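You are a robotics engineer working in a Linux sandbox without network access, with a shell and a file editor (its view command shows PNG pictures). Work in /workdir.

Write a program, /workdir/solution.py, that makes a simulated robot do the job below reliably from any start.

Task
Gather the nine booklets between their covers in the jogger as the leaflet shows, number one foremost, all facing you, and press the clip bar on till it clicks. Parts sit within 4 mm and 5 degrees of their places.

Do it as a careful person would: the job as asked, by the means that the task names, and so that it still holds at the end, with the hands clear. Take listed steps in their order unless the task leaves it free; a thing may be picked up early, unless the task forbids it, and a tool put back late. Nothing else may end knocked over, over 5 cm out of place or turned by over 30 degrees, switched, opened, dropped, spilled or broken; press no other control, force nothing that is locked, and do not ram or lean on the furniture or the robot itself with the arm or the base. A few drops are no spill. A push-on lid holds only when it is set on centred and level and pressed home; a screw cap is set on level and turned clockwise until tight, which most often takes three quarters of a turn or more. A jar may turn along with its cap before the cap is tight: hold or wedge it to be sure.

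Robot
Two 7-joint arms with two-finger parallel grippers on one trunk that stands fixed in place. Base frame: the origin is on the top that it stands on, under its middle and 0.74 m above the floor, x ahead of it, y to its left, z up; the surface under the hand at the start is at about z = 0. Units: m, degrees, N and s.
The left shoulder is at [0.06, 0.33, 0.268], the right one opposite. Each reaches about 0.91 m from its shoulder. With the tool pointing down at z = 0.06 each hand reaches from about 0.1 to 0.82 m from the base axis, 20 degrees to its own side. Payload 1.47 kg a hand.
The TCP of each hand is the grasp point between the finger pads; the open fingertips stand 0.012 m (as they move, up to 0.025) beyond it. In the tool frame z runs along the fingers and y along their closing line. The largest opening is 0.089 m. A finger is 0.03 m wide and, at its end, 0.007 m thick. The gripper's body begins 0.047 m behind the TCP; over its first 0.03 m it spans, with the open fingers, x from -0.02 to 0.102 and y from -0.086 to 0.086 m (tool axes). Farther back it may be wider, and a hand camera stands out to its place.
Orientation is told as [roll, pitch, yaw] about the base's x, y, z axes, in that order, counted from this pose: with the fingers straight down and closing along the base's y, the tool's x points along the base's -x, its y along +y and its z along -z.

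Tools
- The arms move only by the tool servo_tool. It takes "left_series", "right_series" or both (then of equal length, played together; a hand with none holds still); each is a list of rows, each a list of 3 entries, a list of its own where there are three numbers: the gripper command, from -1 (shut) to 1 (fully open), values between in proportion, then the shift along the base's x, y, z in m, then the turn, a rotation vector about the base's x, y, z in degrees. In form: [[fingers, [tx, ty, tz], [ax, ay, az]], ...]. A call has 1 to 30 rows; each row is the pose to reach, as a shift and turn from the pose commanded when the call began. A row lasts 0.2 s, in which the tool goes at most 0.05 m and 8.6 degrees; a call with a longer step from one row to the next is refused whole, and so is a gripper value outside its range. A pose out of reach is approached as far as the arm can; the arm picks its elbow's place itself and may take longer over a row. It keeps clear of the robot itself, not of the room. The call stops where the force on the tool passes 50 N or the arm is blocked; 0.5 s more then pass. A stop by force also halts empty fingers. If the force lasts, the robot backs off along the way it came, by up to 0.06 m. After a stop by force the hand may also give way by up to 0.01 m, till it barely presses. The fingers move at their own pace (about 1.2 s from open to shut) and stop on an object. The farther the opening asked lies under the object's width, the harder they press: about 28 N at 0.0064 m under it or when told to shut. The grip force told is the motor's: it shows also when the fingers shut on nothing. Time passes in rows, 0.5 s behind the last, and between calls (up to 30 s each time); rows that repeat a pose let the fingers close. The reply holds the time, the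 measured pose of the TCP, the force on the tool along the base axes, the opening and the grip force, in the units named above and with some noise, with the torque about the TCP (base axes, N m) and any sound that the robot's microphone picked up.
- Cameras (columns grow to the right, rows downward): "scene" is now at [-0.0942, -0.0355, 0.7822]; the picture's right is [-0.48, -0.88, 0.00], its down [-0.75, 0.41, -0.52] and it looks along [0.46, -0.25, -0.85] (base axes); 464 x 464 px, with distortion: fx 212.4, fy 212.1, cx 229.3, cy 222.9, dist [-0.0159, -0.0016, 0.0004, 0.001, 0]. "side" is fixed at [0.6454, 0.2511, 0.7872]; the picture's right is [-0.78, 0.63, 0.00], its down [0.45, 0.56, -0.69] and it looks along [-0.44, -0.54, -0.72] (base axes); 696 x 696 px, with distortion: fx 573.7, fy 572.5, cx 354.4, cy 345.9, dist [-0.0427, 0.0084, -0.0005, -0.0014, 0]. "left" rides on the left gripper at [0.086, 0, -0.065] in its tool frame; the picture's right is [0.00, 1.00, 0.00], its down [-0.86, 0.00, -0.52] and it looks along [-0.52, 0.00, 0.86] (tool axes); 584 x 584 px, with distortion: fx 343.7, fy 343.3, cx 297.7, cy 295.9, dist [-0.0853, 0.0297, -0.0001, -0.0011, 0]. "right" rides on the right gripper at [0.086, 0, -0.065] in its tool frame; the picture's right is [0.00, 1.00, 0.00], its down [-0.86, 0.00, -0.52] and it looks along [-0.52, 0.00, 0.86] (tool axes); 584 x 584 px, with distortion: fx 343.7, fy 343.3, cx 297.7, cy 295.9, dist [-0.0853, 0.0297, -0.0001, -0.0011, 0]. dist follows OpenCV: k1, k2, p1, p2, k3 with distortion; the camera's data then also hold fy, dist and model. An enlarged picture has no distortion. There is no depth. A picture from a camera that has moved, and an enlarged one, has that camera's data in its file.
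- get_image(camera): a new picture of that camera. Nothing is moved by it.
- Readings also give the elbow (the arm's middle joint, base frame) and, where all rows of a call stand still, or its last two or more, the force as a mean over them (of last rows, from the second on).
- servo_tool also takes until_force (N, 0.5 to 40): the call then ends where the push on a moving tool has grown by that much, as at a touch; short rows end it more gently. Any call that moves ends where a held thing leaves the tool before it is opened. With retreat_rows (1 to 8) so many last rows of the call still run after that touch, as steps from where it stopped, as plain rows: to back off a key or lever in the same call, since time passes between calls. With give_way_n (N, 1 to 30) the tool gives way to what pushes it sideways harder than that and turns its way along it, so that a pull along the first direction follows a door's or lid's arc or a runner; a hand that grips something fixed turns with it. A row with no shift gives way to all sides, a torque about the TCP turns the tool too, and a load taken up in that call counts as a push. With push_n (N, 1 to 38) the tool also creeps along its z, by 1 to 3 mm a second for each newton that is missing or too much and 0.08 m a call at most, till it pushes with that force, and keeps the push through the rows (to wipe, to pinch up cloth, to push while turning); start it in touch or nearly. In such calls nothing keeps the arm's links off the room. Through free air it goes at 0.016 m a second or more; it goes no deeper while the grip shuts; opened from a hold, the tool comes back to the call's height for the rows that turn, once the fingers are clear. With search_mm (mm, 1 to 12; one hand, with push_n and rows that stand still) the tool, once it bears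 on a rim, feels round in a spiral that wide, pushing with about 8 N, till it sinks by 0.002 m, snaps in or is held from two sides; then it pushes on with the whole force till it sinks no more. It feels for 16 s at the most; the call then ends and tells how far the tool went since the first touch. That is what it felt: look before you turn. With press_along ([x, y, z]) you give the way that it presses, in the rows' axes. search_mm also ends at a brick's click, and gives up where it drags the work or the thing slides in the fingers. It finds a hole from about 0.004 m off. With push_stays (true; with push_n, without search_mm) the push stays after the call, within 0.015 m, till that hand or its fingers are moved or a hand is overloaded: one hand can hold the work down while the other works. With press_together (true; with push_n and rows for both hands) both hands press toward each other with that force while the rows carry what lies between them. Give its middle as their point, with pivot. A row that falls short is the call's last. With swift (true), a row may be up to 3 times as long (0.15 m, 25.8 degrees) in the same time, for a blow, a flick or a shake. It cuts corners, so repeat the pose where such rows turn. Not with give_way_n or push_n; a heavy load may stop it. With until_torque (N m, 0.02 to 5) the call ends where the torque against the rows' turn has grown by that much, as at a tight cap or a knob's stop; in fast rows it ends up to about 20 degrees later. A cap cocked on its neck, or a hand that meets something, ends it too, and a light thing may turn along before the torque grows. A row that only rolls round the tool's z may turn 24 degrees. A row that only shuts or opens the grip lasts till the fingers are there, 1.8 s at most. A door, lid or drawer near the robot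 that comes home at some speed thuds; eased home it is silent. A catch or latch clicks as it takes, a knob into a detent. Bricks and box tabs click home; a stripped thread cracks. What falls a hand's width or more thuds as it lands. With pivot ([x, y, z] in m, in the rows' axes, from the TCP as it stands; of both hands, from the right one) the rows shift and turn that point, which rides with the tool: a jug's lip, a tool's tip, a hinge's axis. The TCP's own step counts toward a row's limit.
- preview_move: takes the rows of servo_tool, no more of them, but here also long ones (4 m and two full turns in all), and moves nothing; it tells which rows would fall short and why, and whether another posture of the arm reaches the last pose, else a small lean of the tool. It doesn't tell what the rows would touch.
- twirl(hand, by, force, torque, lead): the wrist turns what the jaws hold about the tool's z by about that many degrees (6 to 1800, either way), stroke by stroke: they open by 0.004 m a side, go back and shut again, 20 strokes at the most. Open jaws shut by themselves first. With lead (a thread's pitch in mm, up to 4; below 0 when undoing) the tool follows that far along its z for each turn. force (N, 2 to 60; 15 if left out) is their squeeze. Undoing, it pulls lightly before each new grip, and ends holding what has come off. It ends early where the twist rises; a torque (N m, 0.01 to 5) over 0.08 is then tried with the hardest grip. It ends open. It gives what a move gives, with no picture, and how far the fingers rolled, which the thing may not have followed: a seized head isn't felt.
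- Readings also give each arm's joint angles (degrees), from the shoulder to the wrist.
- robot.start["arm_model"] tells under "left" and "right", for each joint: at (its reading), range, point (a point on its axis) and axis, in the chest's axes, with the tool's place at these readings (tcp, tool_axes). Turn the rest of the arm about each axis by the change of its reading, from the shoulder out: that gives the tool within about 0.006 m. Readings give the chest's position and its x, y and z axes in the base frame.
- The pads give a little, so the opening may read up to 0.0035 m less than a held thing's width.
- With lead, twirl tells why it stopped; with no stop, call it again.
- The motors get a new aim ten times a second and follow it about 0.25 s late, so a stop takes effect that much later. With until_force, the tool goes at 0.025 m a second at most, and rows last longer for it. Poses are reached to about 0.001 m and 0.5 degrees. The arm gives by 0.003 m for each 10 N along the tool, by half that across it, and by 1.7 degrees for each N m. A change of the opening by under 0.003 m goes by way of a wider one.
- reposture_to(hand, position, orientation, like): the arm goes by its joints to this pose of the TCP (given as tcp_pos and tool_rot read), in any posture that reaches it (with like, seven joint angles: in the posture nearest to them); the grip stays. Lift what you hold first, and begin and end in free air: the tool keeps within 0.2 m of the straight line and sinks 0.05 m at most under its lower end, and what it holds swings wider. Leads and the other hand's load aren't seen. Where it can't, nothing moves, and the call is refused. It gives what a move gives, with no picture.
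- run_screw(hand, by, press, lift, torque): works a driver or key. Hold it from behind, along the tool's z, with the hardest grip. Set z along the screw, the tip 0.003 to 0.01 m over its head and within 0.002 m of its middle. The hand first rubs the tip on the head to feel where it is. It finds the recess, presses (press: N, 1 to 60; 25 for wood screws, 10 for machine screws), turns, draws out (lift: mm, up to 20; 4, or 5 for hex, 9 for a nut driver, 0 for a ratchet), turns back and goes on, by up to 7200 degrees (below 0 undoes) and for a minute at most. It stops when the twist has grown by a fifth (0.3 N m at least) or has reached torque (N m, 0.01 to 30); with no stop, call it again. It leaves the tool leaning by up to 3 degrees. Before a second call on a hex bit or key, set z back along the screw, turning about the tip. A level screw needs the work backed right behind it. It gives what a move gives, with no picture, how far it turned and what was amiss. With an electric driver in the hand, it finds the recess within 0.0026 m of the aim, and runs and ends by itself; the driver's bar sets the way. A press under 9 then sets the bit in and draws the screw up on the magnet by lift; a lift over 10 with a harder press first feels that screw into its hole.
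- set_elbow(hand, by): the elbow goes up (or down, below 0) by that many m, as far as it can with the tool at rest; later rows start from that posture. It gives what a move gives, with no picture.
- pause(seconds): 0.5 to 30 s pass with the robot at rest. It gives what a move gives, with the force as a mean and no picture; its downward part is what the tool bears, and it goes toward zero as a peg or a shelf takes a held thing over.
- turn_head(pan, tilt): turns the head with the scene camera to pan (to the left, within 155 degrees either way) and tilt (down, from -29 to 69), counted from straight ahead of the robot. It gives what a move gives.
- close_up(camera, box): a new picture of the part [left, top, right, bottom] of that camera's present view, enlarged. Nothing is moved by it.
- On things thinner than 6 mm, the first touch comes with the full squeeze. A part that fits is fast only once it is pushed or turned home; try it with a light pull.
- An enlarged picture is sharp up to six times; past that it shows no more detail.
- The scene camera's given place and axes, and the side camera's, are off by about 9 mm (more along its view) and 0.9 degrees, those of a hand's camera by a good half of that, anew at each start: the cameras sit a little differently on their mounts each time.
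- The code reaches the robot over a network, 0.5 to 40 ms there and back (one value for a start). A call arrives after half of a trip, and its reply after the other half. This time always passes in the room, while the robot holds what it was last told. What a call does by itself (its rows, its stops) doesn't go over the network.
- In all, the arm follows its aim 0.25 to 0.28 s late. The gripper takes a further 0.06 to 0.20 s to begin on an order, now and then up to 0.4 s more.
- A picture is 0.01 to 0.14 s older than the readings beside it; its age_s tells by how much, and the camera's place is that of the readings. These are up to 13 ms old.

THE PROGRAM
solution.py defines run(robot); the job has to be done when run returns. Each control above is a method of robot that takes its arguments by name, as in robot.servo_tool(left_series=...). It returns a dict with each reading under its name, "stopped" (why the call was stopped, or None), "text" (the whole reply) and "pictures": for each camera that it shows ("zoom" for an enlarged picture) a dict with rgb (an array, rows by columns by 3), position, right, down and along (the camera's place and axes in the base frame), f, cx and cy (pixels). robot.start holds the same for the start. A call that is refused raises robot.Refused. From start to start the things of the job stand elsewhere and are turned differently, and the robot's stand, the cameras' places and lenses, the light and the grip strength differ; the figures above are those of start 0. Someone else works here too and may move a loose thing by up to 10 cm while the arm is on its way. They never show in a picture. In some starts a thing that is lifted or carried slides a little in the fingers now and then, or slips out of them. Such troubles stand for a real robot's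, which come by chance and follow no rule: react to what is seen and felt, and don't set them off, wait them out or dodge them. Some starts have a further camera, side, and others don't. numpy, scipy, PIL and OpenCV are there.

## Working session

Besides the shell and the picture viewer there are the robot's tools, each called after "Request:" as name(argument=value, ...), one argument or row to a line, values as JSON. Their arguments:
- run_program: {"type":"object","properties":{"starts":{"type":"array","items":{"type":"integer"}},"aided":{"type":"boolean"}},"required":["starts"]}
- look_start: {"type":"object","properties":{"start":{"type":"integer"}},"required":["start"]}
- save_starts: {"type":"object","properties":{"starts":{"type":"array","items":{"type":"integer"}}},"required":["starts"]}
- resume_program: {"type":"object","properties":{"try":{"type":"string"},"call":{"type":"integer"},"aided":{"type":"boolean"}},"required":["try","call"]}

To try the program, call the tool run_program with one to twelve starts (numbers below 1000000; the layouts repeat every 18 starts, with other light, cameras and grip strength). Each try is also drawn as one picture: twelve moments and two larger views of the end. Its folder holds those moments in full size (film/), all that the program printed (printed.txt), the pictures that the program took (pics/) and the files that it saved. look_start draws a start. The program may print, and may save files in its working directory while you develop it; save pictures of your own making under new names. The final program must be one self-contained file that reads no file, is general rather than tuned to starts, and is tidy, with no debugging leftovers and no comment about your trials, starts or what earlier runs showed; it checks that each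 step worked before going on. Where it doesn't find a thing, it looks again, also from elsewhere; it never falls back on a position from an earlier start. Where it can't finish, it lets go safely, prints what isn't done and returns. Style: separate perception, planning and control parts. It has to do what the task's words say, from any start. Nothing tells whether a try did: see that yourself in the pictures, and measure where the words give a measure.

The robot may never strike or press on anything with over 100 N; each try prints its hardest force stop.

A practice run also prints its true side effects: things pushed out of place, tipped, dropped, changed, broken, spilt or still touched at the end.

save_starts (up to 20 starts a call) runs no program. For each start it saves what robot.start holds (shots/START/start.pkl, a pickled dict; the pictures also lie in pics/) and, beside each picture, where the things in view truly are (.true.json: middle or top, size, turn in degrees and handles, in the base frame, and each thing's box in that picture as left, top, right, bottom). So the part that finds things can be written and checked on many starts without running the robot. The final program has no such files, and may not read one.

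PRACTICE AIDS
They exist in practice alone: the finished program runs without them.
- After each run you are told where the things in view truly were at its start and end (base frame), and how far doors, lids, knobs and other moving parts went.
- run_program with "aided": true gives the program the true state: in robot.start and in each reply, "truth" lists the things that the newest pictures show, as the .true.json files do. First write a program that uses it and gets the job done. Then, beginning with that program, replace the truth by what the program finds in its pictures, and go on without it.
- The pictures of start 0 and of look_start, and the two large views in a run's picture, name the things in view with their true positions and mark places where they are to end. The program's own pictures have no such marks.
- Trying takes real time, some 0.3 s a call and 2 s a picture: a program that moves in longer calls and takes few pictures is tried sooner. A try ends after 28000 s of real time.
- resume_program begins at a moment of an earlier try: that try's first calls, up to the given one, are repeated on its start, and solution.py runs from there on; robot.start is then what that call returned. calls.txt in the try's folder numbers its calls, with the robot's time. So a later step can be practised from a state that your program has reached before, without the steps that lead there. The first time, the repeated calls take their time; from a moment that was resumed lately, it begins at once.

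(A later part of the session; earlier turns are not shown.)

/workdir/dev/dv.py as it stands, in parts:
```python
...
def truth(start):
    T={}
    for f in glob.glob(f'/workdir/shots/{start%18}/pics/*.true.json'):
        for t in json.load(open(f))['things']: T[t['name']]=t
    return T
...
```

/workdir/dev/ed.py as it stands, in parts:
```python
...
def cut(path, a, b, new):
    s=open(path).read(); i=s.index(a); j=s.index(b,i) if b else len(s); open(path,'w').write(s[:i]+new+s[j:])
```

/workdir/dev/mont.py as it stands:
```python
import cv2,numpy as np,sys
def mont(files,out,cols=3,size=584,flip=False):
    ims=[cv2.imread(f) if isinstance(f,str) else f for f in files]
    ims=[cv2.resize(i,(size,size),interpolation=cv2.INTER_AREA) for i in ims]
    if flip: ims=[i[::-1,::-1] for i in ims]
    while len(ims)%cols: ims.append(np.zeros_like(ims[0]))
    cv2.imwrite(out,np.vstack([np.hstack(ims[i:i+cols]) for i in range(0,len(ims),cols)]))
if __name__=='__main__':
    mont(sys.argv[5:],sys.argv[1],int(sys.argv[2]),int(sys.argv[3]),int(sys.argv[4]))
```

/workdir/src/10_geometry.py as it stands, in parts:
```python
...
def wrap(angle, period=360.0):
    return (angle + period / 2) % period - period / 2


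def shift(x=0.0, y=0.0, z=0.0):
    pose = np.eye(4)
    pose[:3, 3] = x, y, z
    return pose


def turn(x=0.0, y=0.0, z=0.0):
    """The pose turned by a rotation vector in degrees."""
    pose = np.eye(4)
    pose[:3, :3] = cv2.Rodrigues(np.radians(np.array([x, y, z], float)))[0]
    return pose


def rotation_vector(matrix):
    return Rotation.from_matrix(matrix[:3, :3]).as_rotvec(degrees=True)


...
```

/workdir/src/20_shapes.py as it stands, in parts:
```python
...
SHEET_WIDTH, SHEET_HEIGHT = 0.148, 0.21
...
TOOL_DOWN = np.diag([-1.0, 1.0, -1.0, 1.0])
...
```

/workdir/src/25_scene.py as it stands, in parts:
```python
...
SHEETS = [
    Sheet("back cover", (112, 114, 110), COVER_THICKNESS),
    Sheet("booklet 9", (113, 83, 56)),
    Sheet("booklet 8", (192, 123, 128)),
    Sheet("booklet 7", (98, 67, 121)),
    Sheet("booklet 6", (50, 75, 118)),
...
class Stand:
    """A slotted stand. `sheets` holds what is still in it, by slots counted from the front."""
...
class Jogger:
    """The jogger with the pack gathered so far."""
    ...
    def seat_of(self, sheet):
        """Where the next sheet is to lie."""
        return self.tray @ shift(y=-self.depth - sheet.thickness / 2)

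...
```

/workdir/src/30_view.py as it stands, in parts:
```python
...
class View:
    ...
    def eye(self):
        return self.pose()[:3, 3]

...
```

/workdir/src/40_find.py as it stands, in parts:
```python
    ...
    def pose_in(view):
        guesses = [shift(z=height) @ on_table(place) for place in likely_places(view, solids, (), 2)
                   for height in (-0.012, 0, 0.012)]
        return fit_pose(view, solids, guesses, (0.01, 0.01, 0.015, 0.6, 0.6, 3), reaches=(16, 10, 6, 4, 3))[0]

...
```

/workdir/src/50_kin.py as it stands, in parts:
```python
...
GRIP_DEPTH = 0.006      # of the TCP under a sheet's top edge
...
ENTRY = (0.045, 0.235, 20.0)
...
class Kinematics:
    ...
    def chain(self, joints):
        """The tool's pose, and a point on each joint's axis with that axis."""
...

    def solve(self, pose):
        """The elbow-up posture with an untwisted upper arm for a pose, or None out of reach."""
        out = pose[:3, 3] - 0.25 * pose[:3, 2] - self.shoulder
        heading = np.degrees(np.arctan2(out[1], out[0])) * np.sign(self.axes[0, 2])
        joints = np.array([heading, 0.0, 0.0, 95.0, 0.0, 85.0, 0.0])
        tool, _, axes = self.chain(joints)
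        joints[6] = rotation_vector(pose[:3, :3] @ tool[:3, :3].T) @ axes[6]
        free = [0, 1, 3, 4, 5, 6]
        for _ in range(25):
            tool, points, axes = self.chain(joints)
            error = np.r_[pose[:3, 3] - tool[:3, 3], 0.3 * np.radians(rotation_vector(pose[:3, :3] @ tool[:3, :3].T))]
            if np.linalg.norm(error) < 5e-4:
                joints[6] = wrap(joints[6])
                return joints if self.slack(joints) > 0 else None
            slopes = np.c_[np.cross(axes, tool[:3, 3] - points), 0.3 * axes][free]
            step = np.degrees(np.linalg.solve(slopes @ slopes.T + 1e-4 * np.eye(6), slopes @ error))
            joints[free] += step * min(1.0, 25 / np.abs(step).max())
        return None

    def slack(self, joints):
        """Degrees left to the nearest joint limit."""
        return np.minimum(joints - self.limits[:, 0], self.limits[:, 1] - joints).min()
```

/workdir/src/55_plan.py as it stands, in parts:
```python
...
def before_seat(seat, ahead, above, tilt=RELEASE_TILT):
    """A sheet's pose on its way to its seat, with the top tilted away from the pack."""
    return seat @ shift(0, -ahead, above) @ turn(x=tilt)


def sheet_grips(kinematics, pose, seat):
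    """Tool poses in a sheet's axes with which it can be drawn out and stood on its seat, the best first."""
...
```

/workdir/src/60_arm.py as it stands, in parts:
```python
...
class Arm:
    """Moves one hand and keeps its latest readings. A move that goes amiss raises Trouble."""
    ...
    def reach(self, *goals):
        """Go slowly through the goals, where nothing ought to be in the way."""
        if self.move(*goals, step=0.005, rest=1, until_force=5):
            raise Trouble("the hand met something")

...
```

```bash
cd /workdir && cat src/30_view.py src/35_search.py src/40_find.py
```

```text
# --------------------------------------------------------------------------------------
# Perception: cameras and the fitting of shapes to the edges in their pictures
# --------------------------------------------------------------------------------------

def camera_pose(picture):
    axes = np.array([picture["right"], picture["down"], picture["along"]], float).T
    return shift(*picture["position"]) @ turn(*rotation_vector(axes))


class View:
    """A picture with its camera. `mount` corrects the camera's given pose (m and degrees)."""

    def __init__(self, picture, given, mount, screens=()):
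        self.image = np.asarray(picture["rgb"], np.float32)
        self.smooth = cv2.GaussianBlur(self.image, (0, 0), 0.8)
        self.size = np.array(self.image.shape[1::-1])
        self.given = given
        self.focal = np.array([picture["f"], picture.get("fy", picture["f"])])
        self.centre = np.array([picture["cx"], picture["cy"]])
        self.dist = np.array(picture.get("dist", np.zeros(5)), float)
        self.mount = mount
        self.screens = np.reshape(screens, (-1, 8, 3))

    def pose(self, mount=None):
        mount = self.mount if mount is None else mount
        return self.given @ shift(*mount[:3]) @ turn(*mount[3:])

    @property
    def eye(self):
        return self.pose()[:3, 3]

    @property
    def backdrop(self):
        """The prevailing colour, which is the table's in a wide view."""
        return np.median(self.image[self.free_of(()) > 0], axis=0)

    def project(self, points, mount=None):
        pose = self.pose(mount)
        local = (points - pose[:3, 3]) @ pose[:3, :3]
        depth = np.maximum(local[..., 2], 1e-3)
        x, y = np.clip(local[..., 0] / depth, -3, 3), np.clip(local[..., 1] / depth, -3, 3)
        k1, k2, p1, p2, k3 = self.dist
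        r2 = np.minimum(x * x + y * y, 3.0)
        radial = 1 + r2 * (k1 + r2 * (k2 + r2 * k3))
        bent = np.stack([x * radial + 2 * p1 * x * y + p2 * (r2 + 2 * x * x),
                         y * radial + 2 * p2 * x * y + p1 * (r2 + 2 * y * y)], -1)
        return bent * self.focal + self.centre

    def sees(self, points, solids=(), border=3):
        pixels = self.project(points)
        seen = ((pixels > border) & (pixels < self.size - 1 - border)).all(-1)
        solids = np.concatenate([np.reshape(solids, (-1, 8, 3)), self.screens])
        if len(solids) and seen.any():
            seen[seen] = ~hidden(points[seen], self.eye, solids)
        return seen

    def frame(self, solids, margin=18):
        """A square part of the picture round the solids, as left, top, right, bottom."""
        pixels = np.clip(self.project(np.reshape(solids, (-1, 3))), 0, self.size)
        side = int(np.clip(np.ptp(pixels, axis=0).max() + 2 * margin, 110, self.size.min() - 2))
        corner = np.clip((pixels.min(0) + pixels.max(0) - side) / 2, 0, self.size - 1 - side).astype(int)
        return [*corner.tolist(), *(corner + side).tolist()]

    def free_of(self, solids):
        """A mask of the picture that leaves out its rim, the solids and the screens."""
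        mask = np.pad(np.ones(self.size[::-1] - 2, np.float32), 1)
        for solid in [*solids, *self.screens]:
            cv2.fillConvexPoly(mask, cv2.convexHull(self.project(solid).round().astype(np.int32)), 0)
        return cv2.erode(mask, np.ones((7, 7)))

    def sample(self, pixels, image=None):
        """The colours at an array of pixels with two leading axes."""
        pixels = pixels.astype(np.float32)
        return cv2.remap(self.smooth if image is None else image, pixels[..., 0], pixels[..., 1],
                         cv2.INTER_LINEAR, borderMode=cv2.BORDER_REPLICATE)


class EdgeMatches:
    """Points on the visible edges of some solids, each paired with the picture's edge near it."""

    SPACING = 5.0
    MIN_CONTRAST = 0.022

    def __init__(self, view, solids, others, reach):
        self.view = view
        self.edge, self.part = self._spread(solids)
        seen = view.sees(self.points(solids), np.concatenate([solids, others]))
        self.edge, self.part = self.edge[seen], self.part[seen]
        pixels = view.project(self.points(solids))
        tangent = unit(view.project(self.points(solids, 0.01)) - pixels)
        self.normal = tangent[:, ::-1] * (1, -1)
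        offset, self.found = self._search(pixels, tangent, reach) if len(pixels) else (np.zeros(0), np.zeros(0, bool))
        self.target = pixels + offset[:, None] * self.normal

    def _spread(self, solids):
        """Pairs of an edge and a part of its length, evenly spaced in the picture."""
        ends = solids[:, EDGES].reshape(-1, 2, 1, 3)
        marks = np.linspace(0, 1, 17)
        pixels = np.clip(self.view.project(ends[:, 0] + marks[:, None] * (ends[:, 1] - ends[:, 0])), 0, self.view.size)
        lengths = np.pad(np.linalg.norm(np.diff(pixels, axis=1), axis=2).cumsum(1), ((0, 0), (1, 0)))
        counts = np.round(lengths[:, -1] / self.SPACING).astype(int)
        parts = [np.interp((np.arange(n) + 0.5) * run[-1] / max(n, 1), run, marks) for n, run in zip(counts, lengths)]
        return np.repeat(np.arange(len(counts)), counts), np.concatenate(parts)

    def _search(self, pixels, tangent, reach):
        steps = np.arange(-reach - 1, reach + 1.01, 0.5)
        line = pixels[:, None] + steps[:, None] * self.normal[:, None]
        profile = np.mean([self.view.sample(line + t * tangent[:, None]) for t in (-2, 0, 2)], 0)
        slope = np.linalg.norm(profile[:, 2:] - profile[:, :-2], axis=-1)
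        slope /= np.linalg.norm(profile, axis=-1).mean(1, keepdims=True) + 20
        before, middle, after = slope[:, :-2], slope[:, 1:-1], slope[:, 2:]
        peak = (middle >= before) & (middle > after) & (middle > self.MIN_CONTRAST)
        merit = peak * np.sqrt(np.minimum(middle, 0.12)) * np.exp(-(steps[2:-2] / reach) ** 2)
        best = (np.arange(len(pixels)), merit.argmax(1))
        bend = np.minimum(before[best] - 2 * middle[best] + after[best], -1e-9)
        fraction = np.clip(0.5 * (before[best] - after[best]) / bend, -0.5, 0.5)
        return steps[2:-2][best[1]] + 0.5 * fraction, peak[best]

    def points(self, solids, ahead=0.0):
        ends = solids[:, EDGES].reshape(-1, 2, 3)[self.edge]
        return ends[:, 0] + (self.part + ahead)[:, None] * (ends[:, 1] - ends[:, 0])

    def errors(self, solids, mount=None):
        return ((self.view.project(self.points(solids), mount) - self.target) * self.normal).sum(1)


@dataclass
class Fit:
    values: np.ndarray
    support: float
    count: int

    @property
    def merit(self):
        """Edge points confirmed less those not confirmed."""
        return self.count * (2 * self.support - 1)


def fit_edges(views, build, guess, spread, others=(), reaches=(10, 6, 4, 2.5, 2), with_mount=False):
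    """Adjust the values of the solids `build(values)` till their edges lie on those in the views.

    `spread` tells how far each value may plausibly be off. With `with_mount`, the mount that
    the views share is adjusted too. The fit's support is the share of edge points confirmed.
    """
    others = np.reshape(others, (-1, 8, 3))
    n = len(guess)
    mount = views[0].mount
    prior = np.r_[guess, np.zeros(6)] if with_mount else np.array(guess, float)
    scale = np.r_[spread, MOUNT_SPREAD] if with_mount else np.array(spread, float)
    values = np.r_[guess, mount] if with_mount else prior.copy()

    def errors(matches, at):
        solids = build(at[:n])
        return np.concatenate([m.errors(solids, at[n:] if with_mount else None) for m in matches])

    for reach in reaches:
        matches = [EdgeMatches(view, build(values[:n]), others, reach) for view in views]
        found = np.concatenate([m.found for m in matches])
        if found.sum() < 8:
            return Fit(values[:n], 0.0, len(found))
        error = errors(matches, values)
        slopes = np.stack([(errors(matches, values + step) - error) / 1e-3 for step in np.diag(scale * 1e-3)], 1)
        change = np.zeros(len(values))
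        for width in np.array([0.6, 0.4, 0.3, 0.25, 0.25]) * reach:
            weighted = slopes.T * (found / (1 + ((error + slopes @ change) / width) ** 2) ** 2 / (2 * reach))
            change = -np.linalg.solve(weighted @ slopes + np.eye(len(values)),
                                      weighted @ error + (values - prior) / scale)
        values = values + change * scale
        if with_mount:
            mount[:] = values[n:]
    confirmed = found & (np.abs(errors(matches, values)) < 1.2)
    return Fit(values[:n], float(confirmed.mean()), len(found))


def level_outline(solids):
    """Points along the level upper edges that show from above, with the edges' directions."""
    points, headings = [], []
    for start, end in solids[:, EDGES[(EDGES >= 4).all(1)]].reshape(-1, 2, 3):
        along = end - start
        count = int(np.linalg.norm(along) / 0.012) if abs(along[2]) < 1e-3 else 0
        points += [start + along * (i + 0.5) / count for i in range(count)]
        headings += [np.arctan2(along[1], along[0])] * count
    shown = ~hidden(np.array(points), np.array([0, 0, 9.0]), solids)
    return np.array(points)[shown], np.array(headings)[shown]


def edge_field(view, grid, height, others):
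    """The picture's edges mapped onto a level plane, as complex numbers of twice their direction."""
    points = np.dstack([grid, np.full(grid.shape[:2], height)])
    pixels = cv2.resize(view.project(points), None, fx=2, fy=2, interpolation=cv2.INTER_LINEAR)
    plan = np.log(view.sample(pixels) + 15)
    across = cv2.Sobel(plan, -1, 1, 0, scale=1 / 8) - 1j * cv2.Sobel(plan, -1, 0, 1, scale=1 / 8)
    field = (across ** 2).sum(-1) / ((np.abs(across) ** 2).sum(-1) + 0.06 ** 2)
    field *= view.sample(pixels, view.free_of(others))
    parts = [cv2.GaussianBlur(part.astype(np.float32), (0, 0), 1.2) for part in (field.real, field.imag)]
    real, imaginary = (cv2.resize(part, grid.shape[1::-1], interpolation=cv2.INTER_AREA) for part in parts)
    return real + 1j * imaginary


def likely_places(view, solids, others, count):
    """The places (x, y, yaw) on the table where the solids' outline matches the view best."""
    cell, margin = 0.004, 45
    steps = np.arange(-130, 131) * cell
    grid = np.dstack(np.meshgrid(view.eye[0] + steps, view.eye[1] + steps, indexing="ij"))
    points, headings = level_outline(solids)
    heights, levels = np.unique(points[:, 2].round(3), return_inverse=True)
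    fields = [np.pad(edge_field(view, grid, height, others), margin) for height in heights]
    yaws = np.arange(0, 360, 3)
    scores = np.zeros((len(yaws), *grid.shape[:2]), np.float32)
    for score, yaw in zip(scores, yaws):
        offsets = np.round(moved(turn(z=yaw), points)[:, :2] / cell).astype(int) + margin
        kinds = list(zip(levels, (headings + np.radians(yaw)).round(3)))
        responses = {kind: np.float32((fields[kind[0]] * np.exp(-2j * kind[1])).real) for kind in set(kinds)}
        for (row, column), kind in zip(offsets, kinds):
            score += responses[kind][row:row + len(steps), column:column + len(steps)]
    places = []
    for _ in range(count):
        index, row, column = np.unravel_index(scores.argmax(), scores.shape)
        places.append(np.r_[grid[row, column], wrap(yaws[index])])
        alike = np.abs(wrap(yaws - yaws[index])) < 20
        scores[alike, max(row - 5, 0):row + 6, max(column - 5, 0):column + 6] = -np.inf
    return places


def best_of(fits):
    return max(fits, key=lambda fit: fit.merit)


def refit(views, solids, place, others=()):
    """Fit the place of a thing on the table. An uncalibrated camera needs more play in height."""
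    fit = fit_edges(views, lambda at: moved(shift(z=at[3]) @ on_table(at), solids), np.r_[place, 0],
                    (0.01, 0.01, 4, 0.002 if views[0].mount.any() else 0.015), others)
    return Fit(fit.values[:3], fit.support, fit.count)


def search(view, solids, others=(), guesses=()):
    """Fits of a thing on the table from all over the view, the best first."""
    places = [*guesses, *likely_places(view, solids, others, 8)]
    return sorted((refit([view], solids, place, others) for place in places), key=lambda fit: -fit.merit)


def face_points(solid, face, count=12):
    """A grid of points on one face of a solid."""
    a, b, c, d = solid[FACES[face]]
    u, v = (part.reshape(-1, 1) for part in np.meshgrid(*[(np.arange(count) + 0.5) / count] * 2))
    return (a * (1 - u) + b * u) * (1 - v) + (d * (1 - u) + c * u) * v


def top_colours(view, solid, solids):
    """The colours that show on the top face of one of the solids."""
    points = face_points(solid, 5)
    return view.sample(view.project(points)[None], view.image)[0][view.sees(points, solids)]


def looks_black(view, solids, others=()):
    """Whether the top of the first of the solids is colourless and darker than the table."""
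    colours = top_colours(view, solids[0], [*solids, *others]) / view.backdrop
    black = (colours.max(1) < 0.75) & (np.ptp(colours, axis=1) < 0.3 * colours.max(1) + 0.03)
    return black.sum() > max(0.7 * len(black), 15)


def find_black(view, solids, others=(), guesses=()):
    """The best fit of a thing whose first solid is black, or None."""
    for fit in search(view, solids, others, guesses):
        if fit.support > 0.55 and looks_black(view, moved(on_table(fit.values), solids), others):
            return fit
    return None


def spot_stand(view, others):
    """A stand roughly where the view shows a row of sheets. Its length and its front are left open."""
    stand = Stand(5)
    stand.place = search(view, stand.shape(), others)[0].values
    return stand


def identify_stand(views, spotted, stands, others):
    """Tell which of the stands has been spotted and measure its place, trying all that look alike from above."""
    def fitted(stand):
        tops = [moved(slot_pose(stand.slots, slot, 1), (0, 0, SHEET_HEIGHT))[1] for slot in stand.sheets]
        places = [place_of(middle @ turn(z=flip) @ shift(y=-top)) for top in tops[1:-1] for flip in (0, 180)]
        note("alike", [int(refit(views, stand.shape(), place, others).merit) for place in places])
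        return stand, best_of(refit(views, stand.shape(), place, others) for place in places)

    middle = on_table(place_of(spotted.pose_in(2) @ shift(z=SHEET_HEIGHT)))
    stand, fit = max(map(fitted, stands), key=lambda pair: pair[1].merit)
    note("stand", stand.slots, fit)
    if fit.support < 0.62:
        raise Trouble("a stand could not be made out")
    stand.place = fit.values
    return stand


def follow_stand(view, stand, slot, others):
    """Update the place of a stand, which may have been moved. The sheet in this slot may lean any way."""
    def best_near(places):
        return best_of(refit([view], shape, place, [*others, sheet]) for place in places)

    shape, sheet = stand.shape(without=slot), moved(stand.pose_in(slot), UNNAMED.shape)
    fit = best_near([stand.place])
    rival = best_near((x, y, stand.place[2] + wrap(yaw - stand.place[2], 180))
                      for x, y, yaw in likely_places(view, shape, others, 5))
    rival = best_near(place_of(on_table(rival.values) @ shift(y=step)) for step in (0, -SLOT_PITCH, SLOT_PITCH))
    if rival.support > fit.support + 0.03 and rival.merit > fit.merit:
        note("rival", fit, rival)
        fit = rival
    note("stand", stand.slots, fit)
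    if fit.support < 0.58:
        raise Trouble("its stand could not be made out")
    stand.place = fit.values


LEANS = np.arange(-1.2, 1.25, 0.01)
LEANING_BACK = np.exp(-((LEANS - 1) / 0.12) ** 2)


def top_edges(view, stand, slot):
    """For each lean of a sheet in a slot: the colour along its top, and how clearly that is a narrow strip."""
    leans = LEANS[0] + 0.01 * np.arange(-9, len(LEANS) + 9)
    line = np.linspace((-0.065, 0, SHEET_HEIGHT), (0.065, 0, SHEET_HEIGHT), 40)
    points = np.array([moved(stand.pose_in(slot, lean), line) for lean in leans])
    colours = np.array([np.median(row[seen], axis=0) if seen.sum() >= 8 else np.full(3, np.nan)
                        for row, seen in zip(view.sample(view.project(points), view.image), map(view.sees, points))])
    slope = np.linalg.norm(np.log(colours[6:] + 10) - np.log(colours[:-6] + 10), axis=1)
    return np.nan_to_num(colours[9:-9]), np.nan_to_num(np.sqrt(slope[:-12] * slope[12:]))


def edge_colour(view, stand, slot):
    """The colour of the top edge of a sheet that leans back in a slot."""
    colours, clarity = top_edges(view, stand, slot)
    return colours[np.argmax(clarity * colours.mean(1) * LEANING_BACK)]


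def find_lean(views, stand, slot, colour):
    """The lean of the sheet with this colour in its slot that the views agree on. The last is the closest."""
    def evidence(view):
        colours, clarity = top_edges(view, stand, slot)
        logs = np.log(colours + 10) - np.log(colour + 10)
        unlike = np.linalg.norm(logs - 0.75 * logs.mean(1, keepdims=True), axis=1)
        return np.sqrt(clarity) * np.exp(-(unlike / 0.25) ** 2)

    merits = np.array([evidence(view) for view in views])
    agreed = np.exp(np.log(maximum_filter1d(merits, 13) + 0.03).mean(0))
    best = np.argmax((agreed + 0.2 * merits[-1]) * (1 + LEANING_BACK / len(views)))
    note("lean", LEANS[best].round(2), merits[:, best].round(2), agreed[best].round(2), agreed[np.abs(LEANS - LEANS[best]) > 0.25].max().round(2))
    if agreed[best] < 0.15:
        raise Trouble("it is not to be seen in its slot")
    return LEANS[best]


def name_colours(colours):
    """Tell which sheet has which edge colour, whatever the brightness and cast of the picture."""
    def features(values):
        logs = np.log(np.array(values) / np.mean(values, axis=0) + 0.15)
        return logs - 0.6 * logs.mean(1, keepdims=True)

    misfit = np.linalg.norm(features(colours)[:, None] - features([sheet.colour for sheet in SHEETS]), axis=2)
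    rows, columns = linear_sum_assignment(misfit ** 2)
    note("colours", np.round(np.array(colours)[np.argsort(columns)]).astype(int).tolist(), misfit[rows, columns].round(2), columns)
    if misfit[rows, columns].max() > 0.45:
        raise Trouble("the booklets' colours are unclear")
    return [SHEETS[column] for column in columns]


def fit_pose(view, solids, poses, spread, others=(), reaches=(10, 6, 4, 2.5, 2)):
    """The best pose of a thing near one of the poses, with its fit. The spread is in its own axes."""
    def posed(pose, at):
        return pose @ shift(*at[:3]) @ turn(*at[3:])

    def fitted(pose):
        fit = fit_edges([view], lambda at: moved(posed(pose, at), solids), np.zeros(6), spread, others, reaches)
        return posed(pose, fit.values), fit

    return max(map(fitted, poses), key=lambda pair: pair[1].merit)


def calibrate(views, solids):
    """Fit the place of a thing on the table together with the mount that the views share."""
    def pose_in(view):
        guesses = [shift(z=height) @ on_table(place) for place in likely_places(view, solids, (), 2)
                   for height in (-0.012, 0, 0.012)]
        return fit_pose(view, solids, guesses, (0.01, 0.01, 0.015, 0.6, 0.6, 3), reaches=(16, 10, 6, 4, 3))[0]

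    def errors(at):
        expected = [view.project(moved(on_table(at), solids), at[3:]) for view in views]
        return np.r_[np.ravel(expected - seen) / 10, at[3:] / MOUNT_SPREAD]

    poses = [pose_in(view) for view in views]
    seen = np.array([view.project(moved(pose, solids)) for view, pose in zip(views, poses)])
    rough = least_squares(errors, np.r_[place_of(poses[0]), np.zeros(6)], x_scale="jac").x
    views[0].mount[:] = rough[3:]
    return fit_edges(views, lambda at: moved(on_table(at), solids), rough[:3], (0.01, 0.01, 4),
                     reaches=(6, 4, 3, 2, 2), with_mount=True)


def slide_in_hand(view, solids, tool, grip):
    """How far a held thing has slid along its x and z and turned between the fingers."""
    pinch = tool @ np.linalg.inv(grip) @ shift(*grip[:3, 3])
    guesses = [pinch @ turn(y=angle) @ shift(z=-drop) for angle in (0, -2, 2, -4, 4, -7, 7) for drop in (0, 0.005)]
    pose, fit = fit_pose(view, solids - grip[:3, 3], guesses, (0.002, 0.001, 0.003, 0.4, 2, 0.4),
                         reaches=(24, 14, 8, 4, 2.5, 2))
    change = np.linalg.inv(pinch) @ pose
    note("slide", (change[:3, 3] * 1e3).round(1), rotation_vector(change).round(1), round(fit.support, 2), fit.count)
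    if fit.support < 0.5:
        raise Trouble("what the hand holds could not be made out")
    return change[0, 3], change[2, 3], rotation_vector(change)[1]


def pose_in_jogger(view, jogger, sheet):
    """The pose of a sheet that leans on the pack, its foot perhaps not home."""
    seat = jogger.seat_of(sheet)
    guesses = [seat @ shift(y=-out) @ turn(x=-np.degrees(out / (SHEET_HEIGHT if jogger.pack else PLATE_HEIGHT)))
               for out in np.arange(0, 0.045, 0.005)]
    pose, fit = fit_pose(view, sheet.shape[None], guesses, (0.002, 0.002, 0.0005, 0.6, 0.2, 0.5),
                         moved(on_table(jogger.place), JOGGER), reaches=(4, 3, 2, 2))
    change = np.linalg.inv(seat) @ pose
    note("seat", (change[:3, 3] * 1e3).round(1), rotation_vector(change).round(1), round(fit.support, 2), fit.count)
    if fit.support < 0.55:
        raise Trouble("it is not to be seen on the pack")
    return pose
```

```bash
cd /workdir && cat dev/dv.py dev/trace.py dev/inject.py dev/ed.py build.sh; ls; ls dev; ls shots | tr '\n' ' '
```

```text
import glob,json,pickle,cv2,numpy as np,os,sys,time
from dataclasses import dataclass
from scipy.spatial.transform import Rotation
np.set_printoptions(precision=4,suppress=True,linewidth=170)
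MOUNT_SPREAD=np.array([.005,.005,.007,.5,.5,.5])
for f in sorted(glob.glob('/workdir/src/*.py')): exec(compile(open(f).read(),f,'exec'))
from mont import mont
def loadpic(f):
    p=json.load(open(f[:-4]+'.json'));p['rgb']=cv2.imread(f)[...,::-1].copy();return p
def overlay(view,solids,others=(),k=2,gain=1.5,reach=2):
    im=cv2.resize(np.clip(view.image[...,::-1]*gain,0,255).astype(np.uint8),None,fx=k,fy=k,interpolation=cv2.INTER_CUBIC)
    m=EdgeMatches(view,solids,np.reshape(others,(-1,8,3)),reach)
    ok=m.found&(abs(m.errors(solids))<1.2)
    for p,o in zip(view.project(m.points(solids)),ok):
        cv2.circle(im,tuple(int(v) for v in np.round(((p+.5)*k-.5)*16)),20,(0,255,0) if o else (0,0,255),-1,cv2.LINE_AA,4)
    for s in view.screens:
        for a,b in EDGES:
            q=view.project(np.linspace(s[a],s[b],10))
            cv2.polylines(im,[np.round((q+.5)*k-.5).astype(np.int32)],False,(255,128,0),1)
    return im
def truth(start):
    T={}
    for f in glob.glob(f'/workdir/shots/{start%18}/pics/*.true.json'):
        for t in json.load(open(f))['things']: T[t['name']]=t
    return T
def handview(f,opening=.089,mount=None):
    p=loadpic(f);C=camera_pose(p)
    return View(p,C,np.zeros(6) if mount is None else mount,moved(C@np.linalg.inv(CAMERA_ON_TOOL),gripper_shape(opening)))
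def full_stand(n): return np.array([stand_shape(n)]+[moved(slot_pose(n,i),sheet_shape(.0022)) for i in range(n)])
def looks(run):
    L=pickle.load(open(f'/workdir/runs/{run}/looks.pkl','rb'))
    F=[f for f in sorted(glob.glob(f'/workdir/runs/{run}/pics/*.png')) if not os.path.basename(f).startswith('000')]
    F=F[len(F)-len(L):]
    for l,f in zip(L,F): l['file']=f;l['T']={t['name'].split()[0]:t for t in l['truth'] or []}
    return {l['n']:l for l in L}
def lview(l,mount=None):
    p=dict(l['pic']);p['rgb']=cv2.imread(l['file'])[...,::-1].copy()
    return View(p,l['pose']@CAMERA_ON_TOOL,l['mount'].copy() if mount is None else mount,moved(l['pose'],gripper_shape(l['width'])))
note=print
import re
def trace(run): return open(f'/workdir/runs/{run}/trace.txt').read().split('\n')
def before(run,pat):
    "call numbers of the last picture before each note that matches"
    out=[];n=None
    for l in trace(run):
        if re.match(r'\d+ (get_image|close_up)',l): n=int(l.split()[0])
        elif re.search(pat,l): out.append((n,l))
    return out
def nums(l): return np.array([float(x) for x in re.findall(r'-?\d+\.\d*',l)])
ORDER={6:(4,9,2,0,7,5),5:(6,10,1,8,3)};NAMES='back cells tissues computing statistics rainfall chemistry banking biology plants front'.split()
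def stand_at(l,line):
    k=int(line.split()[2]);s=Stand(k);s.place=nums(line)[:3]
    for slot in range(k):
        t=l['T'].get(NAMES[ORDER[k][slot]])
        if not t or np.linalg.norm(moved(s.pose_in(slot),(0,0,.105))-t['centre'])>.03: del s.sheets[slot]
    slot=min(range(k),key=lambda i:np.linalg.norm(moved(s.pose_in(i),(0,0,.274))-l['pose'][:3,3]))
    return s,slot


class _Trace:
    def __init__(s, robot):
        s._r = robot; s.start = robot.start; s.Refused = robot.Refused; s.n = 0; s.f = open('trace.txt', 'w'); s.last = None
    def __getattr__(s, name):
        fn = getattr(s._r, name)
        def call(**kw):
            s.n += 1
            h = kw.get('hand') or ('left' if 'left_series' in kw else 'right' if 'right_series' in kw else None)
            opt = {k: (np.round(v, 3).tolist() if isinstance(v, list) else v) for k, v in kw.items() if not k.endswith('series') and k not in ('hand', 'position', 'orientation', 'like')}
            try: o = fn(**kw)
            except s.Refused as e:
                print(s.n, name, h, 'REFUSED', e, {k: np.round(v, 3).tolist() for k, v in kw.items() if k in ('position', 'orientation', 'like')}, file=s.f, flush=True); raise
            s.last = o
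            note = [l for l in o['text'].split('\n') if not l.startswith(('left_', 'right_', 'chest', 'clock', 'head', 'taken', 'truth')) and 'joints allow' not in l and 'of its own' not in l]
            if 'clock' in o and h:
                print(s.n, name[:5], h[0], o['clock'], opt or '', *[str(o[h + '_' + k]).replace(' ', '') for k in ('tcp_pos', 'tool_rot', 'force', 'torque', 'width', 'finger_force')], str([round(a) for a in o[h + '_joint angles']]).replace(' ', ''), 'STOP' if o['stopped'] else '', [n[:160].split('; the comm')[0].replace('the force on the tool changed by as much as was asked', 'touch') for n in note] or '', file=s.f, flush=True)
            else: print(s.n, name, opt, [n[:200] for n in note] if name == 'preview_move' else '', file=s.f, flush=True)
            return o
        return call


_run = run
def run(robot):
    import builtins, pickle
    t = _Trace(robot)
    def pr(*a, **k):
        builtins.print(*a, **k)
        if 'file' not in k: builtins.print('#!', *a, file=t.f, flush=True)
    globals()['print'] = pr
    globals()['note'] = lambda *a: builtins.print('#', *a, file=t.f, flush=True)
    np.set_printoptions(precision=4, suppress=True, linewidth=200)
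    looks = []; look = Arm.look
    def logged(self, *a, **k):
        v = look(self, *a, **k)
        p = {k: x for k, x in next(iter(t.last['pictures'].values())).items() if k != 'rgb'}
        looks.append(dict(n=t.n, side=self.side, pose=self.pose.copy(), width=self.width, mount=self.mount.copy(), pic=p, truth=t.last.get('truth')))
        pickle.dump(looks, open('looks.pkl', 'wb'))
        return v
    Arm.look = logged
    _run(t)


_gather, _take, _stand_in, _enter, _slide = Job.gather, Job.take, Job.stand_in, Job.enter_jogger, slide_in_hand
_done = set()
def _once(k):
    if k in _done: return False
    _done.add(k); print('inject', k); return True
def gather(self, sheet, tried):
    stand, slot = self.home_of(sheet); arm = self.arm; self.now = sheet.name
    if sheet.name == 'booklet 7' and _once('move'): stand.place = stand.place + (0.05, -0.06, 15)
    if sheet.name == 'booklet 3' and _once('pitch'): stand.place = place_of(on_table(stand.place) @ shift(y=-SLOT_PITCH))
    if sheet.name in ('back cover', 'booklet 9', 'booklet 6'):
        tried += 1
        if _once('lean ' + sheet.name):
            arm.set_fingers(SHEET_OPENING)
            lean = self.hover_over(sheet, 0)
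            arm.reach(stand.pose_in(slot, lean) @ self.grip)
            arm.move(*(stand.pose_in(slot, l) @ self.grip for l in (.6, .3)), step=.004)
            arm.move(stand.pose_in(slot, .2) @ shift(z=.024) @ self.grip, step=.004)
            arm.move(stand.pose_in(slot, .2) @ shift(z=.05) @ self.grip, step=.01)
            tips = stand.pose_in(slot, -0.6) @ self.grip
            tips[:3, 3] = moved(stand.pose_in(slot, lean), (0, -0.003, SHEET_HEIGHT))
            start = tips @ shift(z=-FINGERTIP)
            arm.stroke(start, shift(*on_table(stand.place)[:3, 1] * -0.03) @ start, 2)
    _gather(self, sheet, tried)
def take(self, sheet, tried):
    _take(self, sheet, tried)
    if sheet.name == 'booklet 8' and _once('turn'): self.grip = slid(self.grip, 0, 0, 3.5)
    if sheet.name == 'booklet 2' and _once('turn2'): self.grip = slid(self.grip, 0, 0, -1.6)
def enter(self, seat):
    _enter(self, seat)
    if self.now == 'booklet 4' and _once('back'):
        self.arm.move(before_seat(seat, 0.018, 0.105) @ self.grip, before_seat(seat, *ENTRY) @ self.grip); raise Trouble('injected')
def stand_in(self, seat):
    _stand_in(self, seat @ shift(y=-0.015) if self.now in ('booklet 5', 'front cover') and _once('foot' + self.now) else seat)
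def slide_in_hand(*a):
    if _once('bar'): raise Trouble('injected')
    return _slide(*a)
Job.gather, Job.take, Job.stand_in, Job.enter_jogger = gather, take, stand_in, enter
def sub(path, old, new):
    s=open(path).read(); assert s.count(old)==1,(path,old,s.count(old)); open(path,'w').write(s.replace(old,new))
def cut(path, a, b, new):
    s=open(path).read(); i=s.index(a); j=s.index(b,i) if b else len(s); open(path,'w').write(s[:i]+new+s[j:])
#!/bin/sh
cd /workdir; cat src/*.py "$@" dev/trace.py > solution.py; python3 -m py_compile solution.py && python3 -m pyflakes solution.py 2>/dev/null | grep -v "'note'"; rm -rf __pycache__; wc -l solution.py
build.sh
dev
pics
runs
shots
solution.py
src
start0
v
aided1.py
dv.py
e1.py
e2.py
e3.py
e4.py
e5.py
ed.py
inject.py
lib0.py
mont.py
t1.py
t2.py
t3.py
trace.py
0 1 10 11 12 13 14 15 16 17 2 3 4 5 6 7 8 9 
```

```bash
cd /workdir && cat > dev/k1.py <<'E'
import sys; sys.path.insert(0,'dev')
exec(open('dev/dv.py').read())
class R: start=pickle.load(open('shots/0/start.pkl','rb'))
A={s:Arm(R,s) for s in ('left','right')}
print(A['left'].kinematics.limits.T); print(A['right'].kinematics.limits.T)
for L in range(18):
    T=truth(L)
    print(L,[(k[:14],np.round(t['centre'],3).tolist(),t.get('turn') or t.get('yaw')) for k,t in T.items() if any(w in k for w in('jogger','stand','rack','bar'))])
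print(truth(16))
E
python3 dev/k1.py | cut -c1-2500
```

```text
[[-175. -116. -175.   -3. -175.  -95. -175.]
 [ 175.  118.  175.  181.  175.  178.  175.]]
[[-175. -116. -175.   -3. -175.  -95. -175.]
 [ 175.  118.  175.  181.  175.  178.  175.]]
0 [('paper jogger', [0.378, -0.243, 0.082], -86.0), ('clip bar', [0.182, -0.136, 0.011], -63.0), ('short slotted ', [0.387, -0.016, 0.024], -89.0), ('long slotted s', [0.239, -0.479, 0.024], -92.0)]
1 [('paper jogger', [0.392, -0.206, 0.082], 107.0), ('clip bar', [0.242, -0.175, 0.011], -90.0), ('short slotted ', [0.247, 0.052, 0.024], -98.0)]
2 [('paper jogger', [0.367, -0.122, 0.082], -84.0), ('clip bar', [0.19, -0.088, 0.011], -57.0), ('long slotted s', [0.411, -0.371, 0.024], -108.0), ('short slotted ', [0.231, 0.112, 0.024], -107.0)]
3 [('paper jogger', [0.337, -0.242, 0.082], 92.0), ('clip bar', [0.197, -0.184, 0.011], -93.0), ('long slotted s', [0.332, -0.505, 0.024], -77.0), ('short slotted ', [0.266, 0.078, 0.024], -92.0)]
4 [('paper jogger', [0.339, -0.173, 0.082], -93.0), ('clip bar', [0.142, -0.095, 0.011], -99.0), ('short slotted ', [0.302, 0.061, 0.024], -77.0), ('long slotted s', [0.291, -0.443, 0.024], -126.0)]
5 [('paper jogger', [0.376, -0.237, 0.082], -80.0), ('clip bar', [0.213, -0.261, 0.011], -112.0), ('short slotted ', [0.288, 0.057, 0.024], -119.0), ('long slotted s', [0.296, -0.491, 0.024], -114.0)]
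6 [('paper jogger', [0.277, -0.202, 0.082], -90.0), ('clip bar', [0.106, -0.164, 0.011], -58.0), ('long slotted s', [0.346, -0.417, 0.024], -88.0), ('short slotted ', [0.244, 0.089, 0.024], -91.0)]
7 [('paper jogger', [0.318, -0.188, 0.082], -75.0), ('clip bar', [0.109, -0.162, 0.011], -97.0), ('long slotted s', [0.343, -0.433, 0.024], -83.0), ('short slotted ', [0.299, 0.073, 0.024], -98.0)]
8 [('paper jogger', [0.35, -0.097, 0.082], -69.0), ('clip bar', [0.177, -0.028, 0.011], -98.0), ('long slotted s', [0.396, -0.362, 0.024], -112.0), ('short slotted ', [0.367, 0.175, 0.024], -116.0)]
9 [('paper jogger', [0.364, -0.194, 0.082], 92.0), ('clip bar', [0.177, -0.151, 0.011], -96.0), ('long slotted s', [0.31, -0.466, 0.024], -56.0), ('short slotted ', [0.236, 0.055, 0.024], -107.0)]
10 [('paper jogger', [0.385, -0.176, 0.082], -179.0), ('clip bar', [0.246, -0.167, 0.011], -88.0), ('long slotted s', [0.328, -0.437, 0.024], -64.0), ('short slotted ', [0.215, 0.049, 0.024], -110.0)]
11 [('paper jogger', [0.298, -0.131, 0.082], -101.0), ('clip bar', [0.115, -0.065, 0.011], -66.0), ('short slotted ', [0.333, 0.158, 0.024], -83.0)]
12 [('paper jogger', [0.35, -0.224, 0.082], -78.0), ('clip bar', [0.199, -0.22, 0.011], -84.0), ('long slotted s', [0.36, -0.465, 0.024], -91.0), ('short slotted ', [0.255, 0.06, 0.024], -62.0)]
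13 [('paper jogger', [0.353, -0.2, 0.082], -77.0), ('clip bar', [0.199, -0.22, 0.011], -89.0), ('long slotted s', [0.303, -0.449, 0.024], -79.0), ('short slotted ', [0.317, 0.029, 0.024], -97.0)]
14 [('paper jogger', [0.316, 0.162, 0.082], -79.0), ('clip bar', [0.158, 0.121, 0.011], -92.0), ('long slotted s', [0.353, -0.134, 0.024], -121.0), ('short slotted ', [0.293, 0.435, 0.024], -113.0)]
15 [('paper jogger', [0.354, -0.207, 0.082], 80.0), ('clip bar', [0.202, -0.216, 0.011], -81.0), ('short slotted ', [0.347, 0.072, 0.024], -62.0), ('long slotted s', [0.283, -0.479, 0.024], -122.0)]
16 [('paper jogger', [0.391, -0.217, 0.082], -162.0), ('clip bar', [0.206, -0.229, 0.011], -109.0), ('long slotted s', [0.257, -0.475, 0.024], -54.0), ('short slotted ', [0.391, 0.062, 0.024], -74.0)]
17 [('paper jogger', [0.348, -0.177, 0.082], 82.0), ('clip bar', [0.113, -0.129, 0.011], -60.0), ('short slotted ', [0.285, 0.102, 0.024], -65.0), ('long slotted s', [0.323, -0.417, 0.024], -107.0)]
{'paper jogger': {'name': 'paper jogger', 'centre': [0.391, -0.217, 0.082], 'size': [0.2, 0.162, 0.163], 'yaw': -162.0, 'tilt': 0, 'foot_top_z': [0.0, 0.163], 'box': [-4, 53, 247, 329]}, 'back cover': {'name': 'back cover', 'centre': [0.278, -0.459, 0.113], 'size': [0.148, 0.002, 0.21], 'yaw': -54.0, 'tilt': 6, 'foot_top_z': [0.008, 0.217]}, 'cells booklet': {'name': 'cells booklet', 'centre': [0.399, 0.064, 0.113], 'size': [0.148, 0.002, 0.21], 'yaw': -74.0, 'tilt': 5, 'foot_top_z': [0.008, 0.217], 'box': [335, 208, 597, 323]}, 'tissues booklet': {'name': 'tissues booklet', 'centre': [0.248, -0.481, 0.113], 'size': [0.148, 0.002, 0.21], 'yaw': -54.0, 'tilt': 5, 'foot_top_z': [0.008, 0.217]}, 'computing booklet': {'name': 'computing booklet', 'centre': [0.468, 0.084, 0.113], 'size': [0.148, 0.002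, 0.21], 'yaw': -74.0, 'tilt': 5, 'foot_top_z': [0.008, 0.217], 'box': [348, 270, 593, 400]}, 'statistics booklet': {'name': 'statistics booklet', 'centre': [0.19, -0.523, 0.113], 'size': [0.148, 0.002, 0.21], 'yaw': -54.0, 'tilt': 5, 'foot_top_z': [0.008, 0.217]}, 'rainfall booklet': {'name': 'rainfall booklet', 'centre': [0.336, -0.417, 0.113], 'size': [0.148, 0.002, 0.21], 'yaw': -54.0, 'tilt': 5, 'foot_top_z': [0.008, 0.217]}, 'chemistry booklet': {'name': 'chemistry booklet', 'centre': [0.33, 0.045, 0.113], 'size': [0.148, 0.002, 0.21], 'yaw': -74.0, 'tilt': 5, 'foot_top_z': [0.008, 0.217], 'box': [317, 91, 597, 218]}, 'banking booklet': {'name': 'banking booklet', 'centre': [0.307, -0.438, 0.113], 'size': [0.148, 0.002, 0.21], 'yaw': -54.0, 'tilt': 5, 'foot_top_z': [0.008, 0.217]}, 'biology booklet': {'name': 'biology booklet', 'centre': [0.434, 0.074, 0.113], 'size': [0.148, 0.002, 0.21], 'yaw': -74.0, 'tilt': 5, 'foot_top_z': [0.008, 0.217], 'box': [343, 241, 597, 365]}, 'plants booklet': {'name': 'plants booklet', 'centre': [0.219, -0.502, 0.113], 'size': [0.148, 0.002, 0.21], 'yaw': -54.0, 'tilt': 5, 'foot_top_z': [0.008, 0.217]}, 'front cover': {'name': 'front cover', 'centre': [0.365, 0.055, 0.113], 'size': [0.148, 0.002, 0.21], 'yaw': -74.0, 'tilt': 6, 'foot_top_z': [0.008, 0.217], 'box': [327, 161, 597, 275]}, 'clip bar': {'name': 'clip bar', 'centre': [0.206, -0.229, 0.011], 'size': [0.159, 0.036, 0.022], 'yaw': -109.0, 'tilt': 0, 'foot_top_z': [0.0, 0.022], 'box': [103, -3, 184, 27]}, 'long slotted stand': {'name': 'long slotted stand', 'centre': [0.257, -0.475, 0.024], 'size': [0.166, 0.22, 0.048], 'yaw': -54.0, 'tilt': 0, 'foot_top_z': [0.0, 0.048
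```

```bash
cd /workdir && cat > /tmp/e.py <<'E'
exec(open('dev/ed.py').read())
cut('src/50_kin.py','    def solve(self, pose):','    def slack(', '''    def solve(self, pose):
        """The elbow-up posture for a pose, or None out of reach. The upper arm twists only to spare the wrist."""
        postures = []
        for twist in (0, 20, -20, 40, -40):
            joints = self._solve(pose, twist)
            if joints is None:
                break
            postures.append(joints)
            if self.slack(joints) > 8:
                break
        return max((joints for joints in postures if self.slack(joints) > 0), key=self.slack, default=None)

    def _solve(self, pose, twist):
        out = pose[:3, 3] - 0.25 * pose[:3, 2] - self.shoulder
        heading = np.degrees(np.arctan2(out[1], out[0])) * np.sign(self.axes[0, 2])
        joints = np.array([heading - twist, 0.0, twist, 95.0, 0.0, 85.0, 0.0])
        tool, _, axes = self.chain(joints)
        joints[6] = rotation_vector(pose[:3, :3] @ tool[:3, :3].T) @ axes[6]
        free = [0, 1, 3, 4, 5, 6]
        for _ in range(25):
            tool, points, axes = self.chain(joints)
            error = np.r_[pose[:3, 3] - tool[:3, 3], 0.3 * np.radians(rotation_vector(pose[:3, :3] @ tool[:3, :3].T))]
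            if np.linalg.norm(error) < 5e-4:
                return wrap(joints)
            slopes = np.c_[np.cross(axes, tool[:3, 3] - points), 0.3 * axes][free]
            step = np.degrees(np.linalg.solve(slopes @ slopes.T + 1e-4 * np.eye(6), slopes @ error))
            joints[free] += step * min(1.0, 25 / np.abs(step).max())
        return None

''')
E
python3 /tmp/e.py; cat > dev/k2.py <<'E'
import sys; sys.path.insert(0,'dev')
exec(open('dev/dv.py').read())
class R: start=pickle.load(open('shots/0/start.pkl','rb'))
A={s:Arm(R,s) for s in ('left','right')}
K=A['right'].kinematics
print(K.axes)
s=Stand(6); s.place=np.array([.257,-.475,-54]); j=Jogger(np.array([.391,-.217,-162]))
pose=s.pose_in(0); seat=j.seat_of(SHEETS[4])
for tilt in (0,20,-20,30,-30):
  for flip in (0,180):
    grip = shift(z=SHEET_HEIGHT - GRIP_DEPTH) @ turn(z=flip) @ TOOL_DOWN @ turn(y=tilt)
    print(tilt,flip)
    for p in (pose@shift(z=.25)@grip,pose@shift(z=.1)@grip,pose@grip,before_seat(seat,*ENTRY)@grip,before_seat(seat,0,0)@grip):
        print('   ',[None if (q:=K._solve(p,t)) is None else int(q[6]) for t in (0,20,-20,40,-40)], None if (q:=K.solve(p)) is None else q.round())
print(len(sheet_grips(K,pose,seat)))
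E
python3 dev/k2.py
```

```text
[[ 0.      0.      1.    ]
 [ 0.9823  0.1871  0.    ]
 [-0.049   0.257   0.9652]
 [ 0.998   0.0505  0.0372]
 [ 0.0548 -0.9906 -0.1256]
 [ 0.9985  0.0552  0.    ]
 [ 0.     -0.0001 -1.    ]]
0 0
    [-169, 167, -146, None, None] [   2.  -43.  -20.  109.  -19.  115. -146.]
    [-171, 167, -151, None, None] [ -13.  -53.  -20.  141.  -21.   93. -151.]
    [-172, 170, -156, 148, -134] [ -24.  -53.  -20.  158.  -22.   76. -157.]
    [-3, -11, 3, -23, 16] [ 14. -19.   0.  97.  -0. 102.  -4.]
    [-10, -18, -3, -27, 7] [ 11. -22.   0. 140.   9.  64. -11.]
0 180
    [10, -12, 33, None, None] [-42. -38.   0. 111.  -6. 109.  10.]
    [8, -12, 28, None, None] [-46. -49.   0. 142.  -5.  88.   8.]
    [7, -9, 23, -31, 45] [-49. -50.   0. 159.  -6.  72.   7.]
    [176, 168, -176, 156, -163] [-47. -29.  40.  96.  19. 106. 156.]
    [169, 161, 176, 152, -172] [-11. -24.  20. 139.  17.  66. 162.]
20 0
    [-171, 177, -160, 156, -139] [ -15.  -24.  -20.   98.   -7.  126. -160.]
    [-173, 175, -161, 157, -144] [ -21.  -33.  -20.  129.  -10.  103. -162.]
    [-173, 176, -164, 164, -152] [ -27.  -31.  -20.  144.  -11.   86. -165.]
    [-4, -22, 12, None, None] [ 13. -36.   0. 117.   2.  80.  -5.]
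    [-14, -28, 0, -43, 19] [ 11. -38.   0. 157.  15.  43. -15.]
20 180
    [14, None, None, None, None] [-36. -55.   0. 125. -11.  92.  14.]
    [11, -21, 44, None, None] [-43. -70.   0. 156.  -9.  75.  11.]
    [8, -13, 30, -46, None] [-23. -79. -20. 172. -34.  72.  30.]
    [176, 176, 176, 176, 176] None
    [171, 169, 172, 167, 174] [-30.  -7.  40. 122.   9.  85. 167.]
-20 0
    [-165, None, None, None, None] [ -36.  -55.    0.  125.  -11.   92. -166.]
    [-168, 158, -135, None, None] [-83. -77.  20. 155.  22.  80. 158.]
    [-171, 166, -149, 133, None] [ -23.  -79.  -20.  172.  -34.   72. -150.]
    [-3, -3, -3, -3, -3] [ 15.  -0.   0.  76.  -1. 124.  -3.]
    [-8, -10, -7, -12, -5] [ 12.  -5.   0. 122.   5.  84.  -9.]
-20 180
    [8, -2, 19, -23, 40] [-45. -22.   0.  98.  -2. 125.   9.]
    [6, -4, 18, -21, 35] [-48. -30.   0. 130.  -3. 101.   7.]
    [6, -3, 15, -15, 27] [-50. -29.   0. 145.  -4.  84.   6.]
    [175, 157, -167, None, None] [-23. -40.  20. 116.  21.  84. 158.]
    [165, 151, -179, 136, -160] [ 11. -38.   0. 157.  15.  43. 165.]
30 0
    [-171, -178, -164, 170, -153] [ -21.  -16.  -20.   93.   -3.  133. -165.]
    [-173, 178, -165, 167, -154] [ -25.  -23.  -20.  124.   -6.  109. -166.]
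    [-174, 179, -168, 171, -160] [  -6.  -25.  -40.  138.  -13.   93. -161.]
    [-5, -28, 17, None, None] [ 12. -44.   0. 126.   3.  68.  -6.]
    [-17, -34, 2, -49, 23] [ 12. -45.   0. 166.  19.  31. -17.]
30 180
    [17, None, None, None, None] [-33. -64.   0. 133. -15.  85.  18.]
    [12, -27, None, None, None] [-41. -81.   0. 163. -12.  70.  13.]
    [8, -12, 30, None, None] [-23. -96. -20. 180. -40.  73.  31.]
    [176, 179, 173, -177, 169] [ 48.  11. -40.  66.   2. 135. 170.]
    [171, 172, 170, 173, 169] [ 52.   4. -40. 113.   6.  95. 170.]
-30 0
    [-162, None, None, None, None] [ -33.  -64.    0.  133.  -15.   85. -162.]
    [-167, 152, None, None, None] [-86. -89.  20. 162.  30.  77. 153.]
    [-171, 167, -149, None, None] [ -23.  -96.  -20.  180.  -40.   73. -149.]
    [-3, 0, -6, 2, -10] [ 15.   9.   0.  66.  -2. 135.  -4.]
    [-8, -7, -9, -6, -10] [ 13.   3.   0. 113.   4.  94.  -8.]
-30 180
    [8, 1, 15, -9, 26] [-47. -15.   0.  93.  -1. 132.   8.]
    [6, -1, 14, -12, 25] [-49. -22.   0. 124.  -2. 108.   6.]
    [5, 0, 11, -8, 19] [-51. -19.   0. 138.  -3.  91.   6.]
    [174, 151, -162, None, None] [-27. -49.  20. 125.  30.  76. 151.]
    [162, 145, -177, 130, -156] [ 12. -45.   0. 166.  19.  31. 163.]
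4
```

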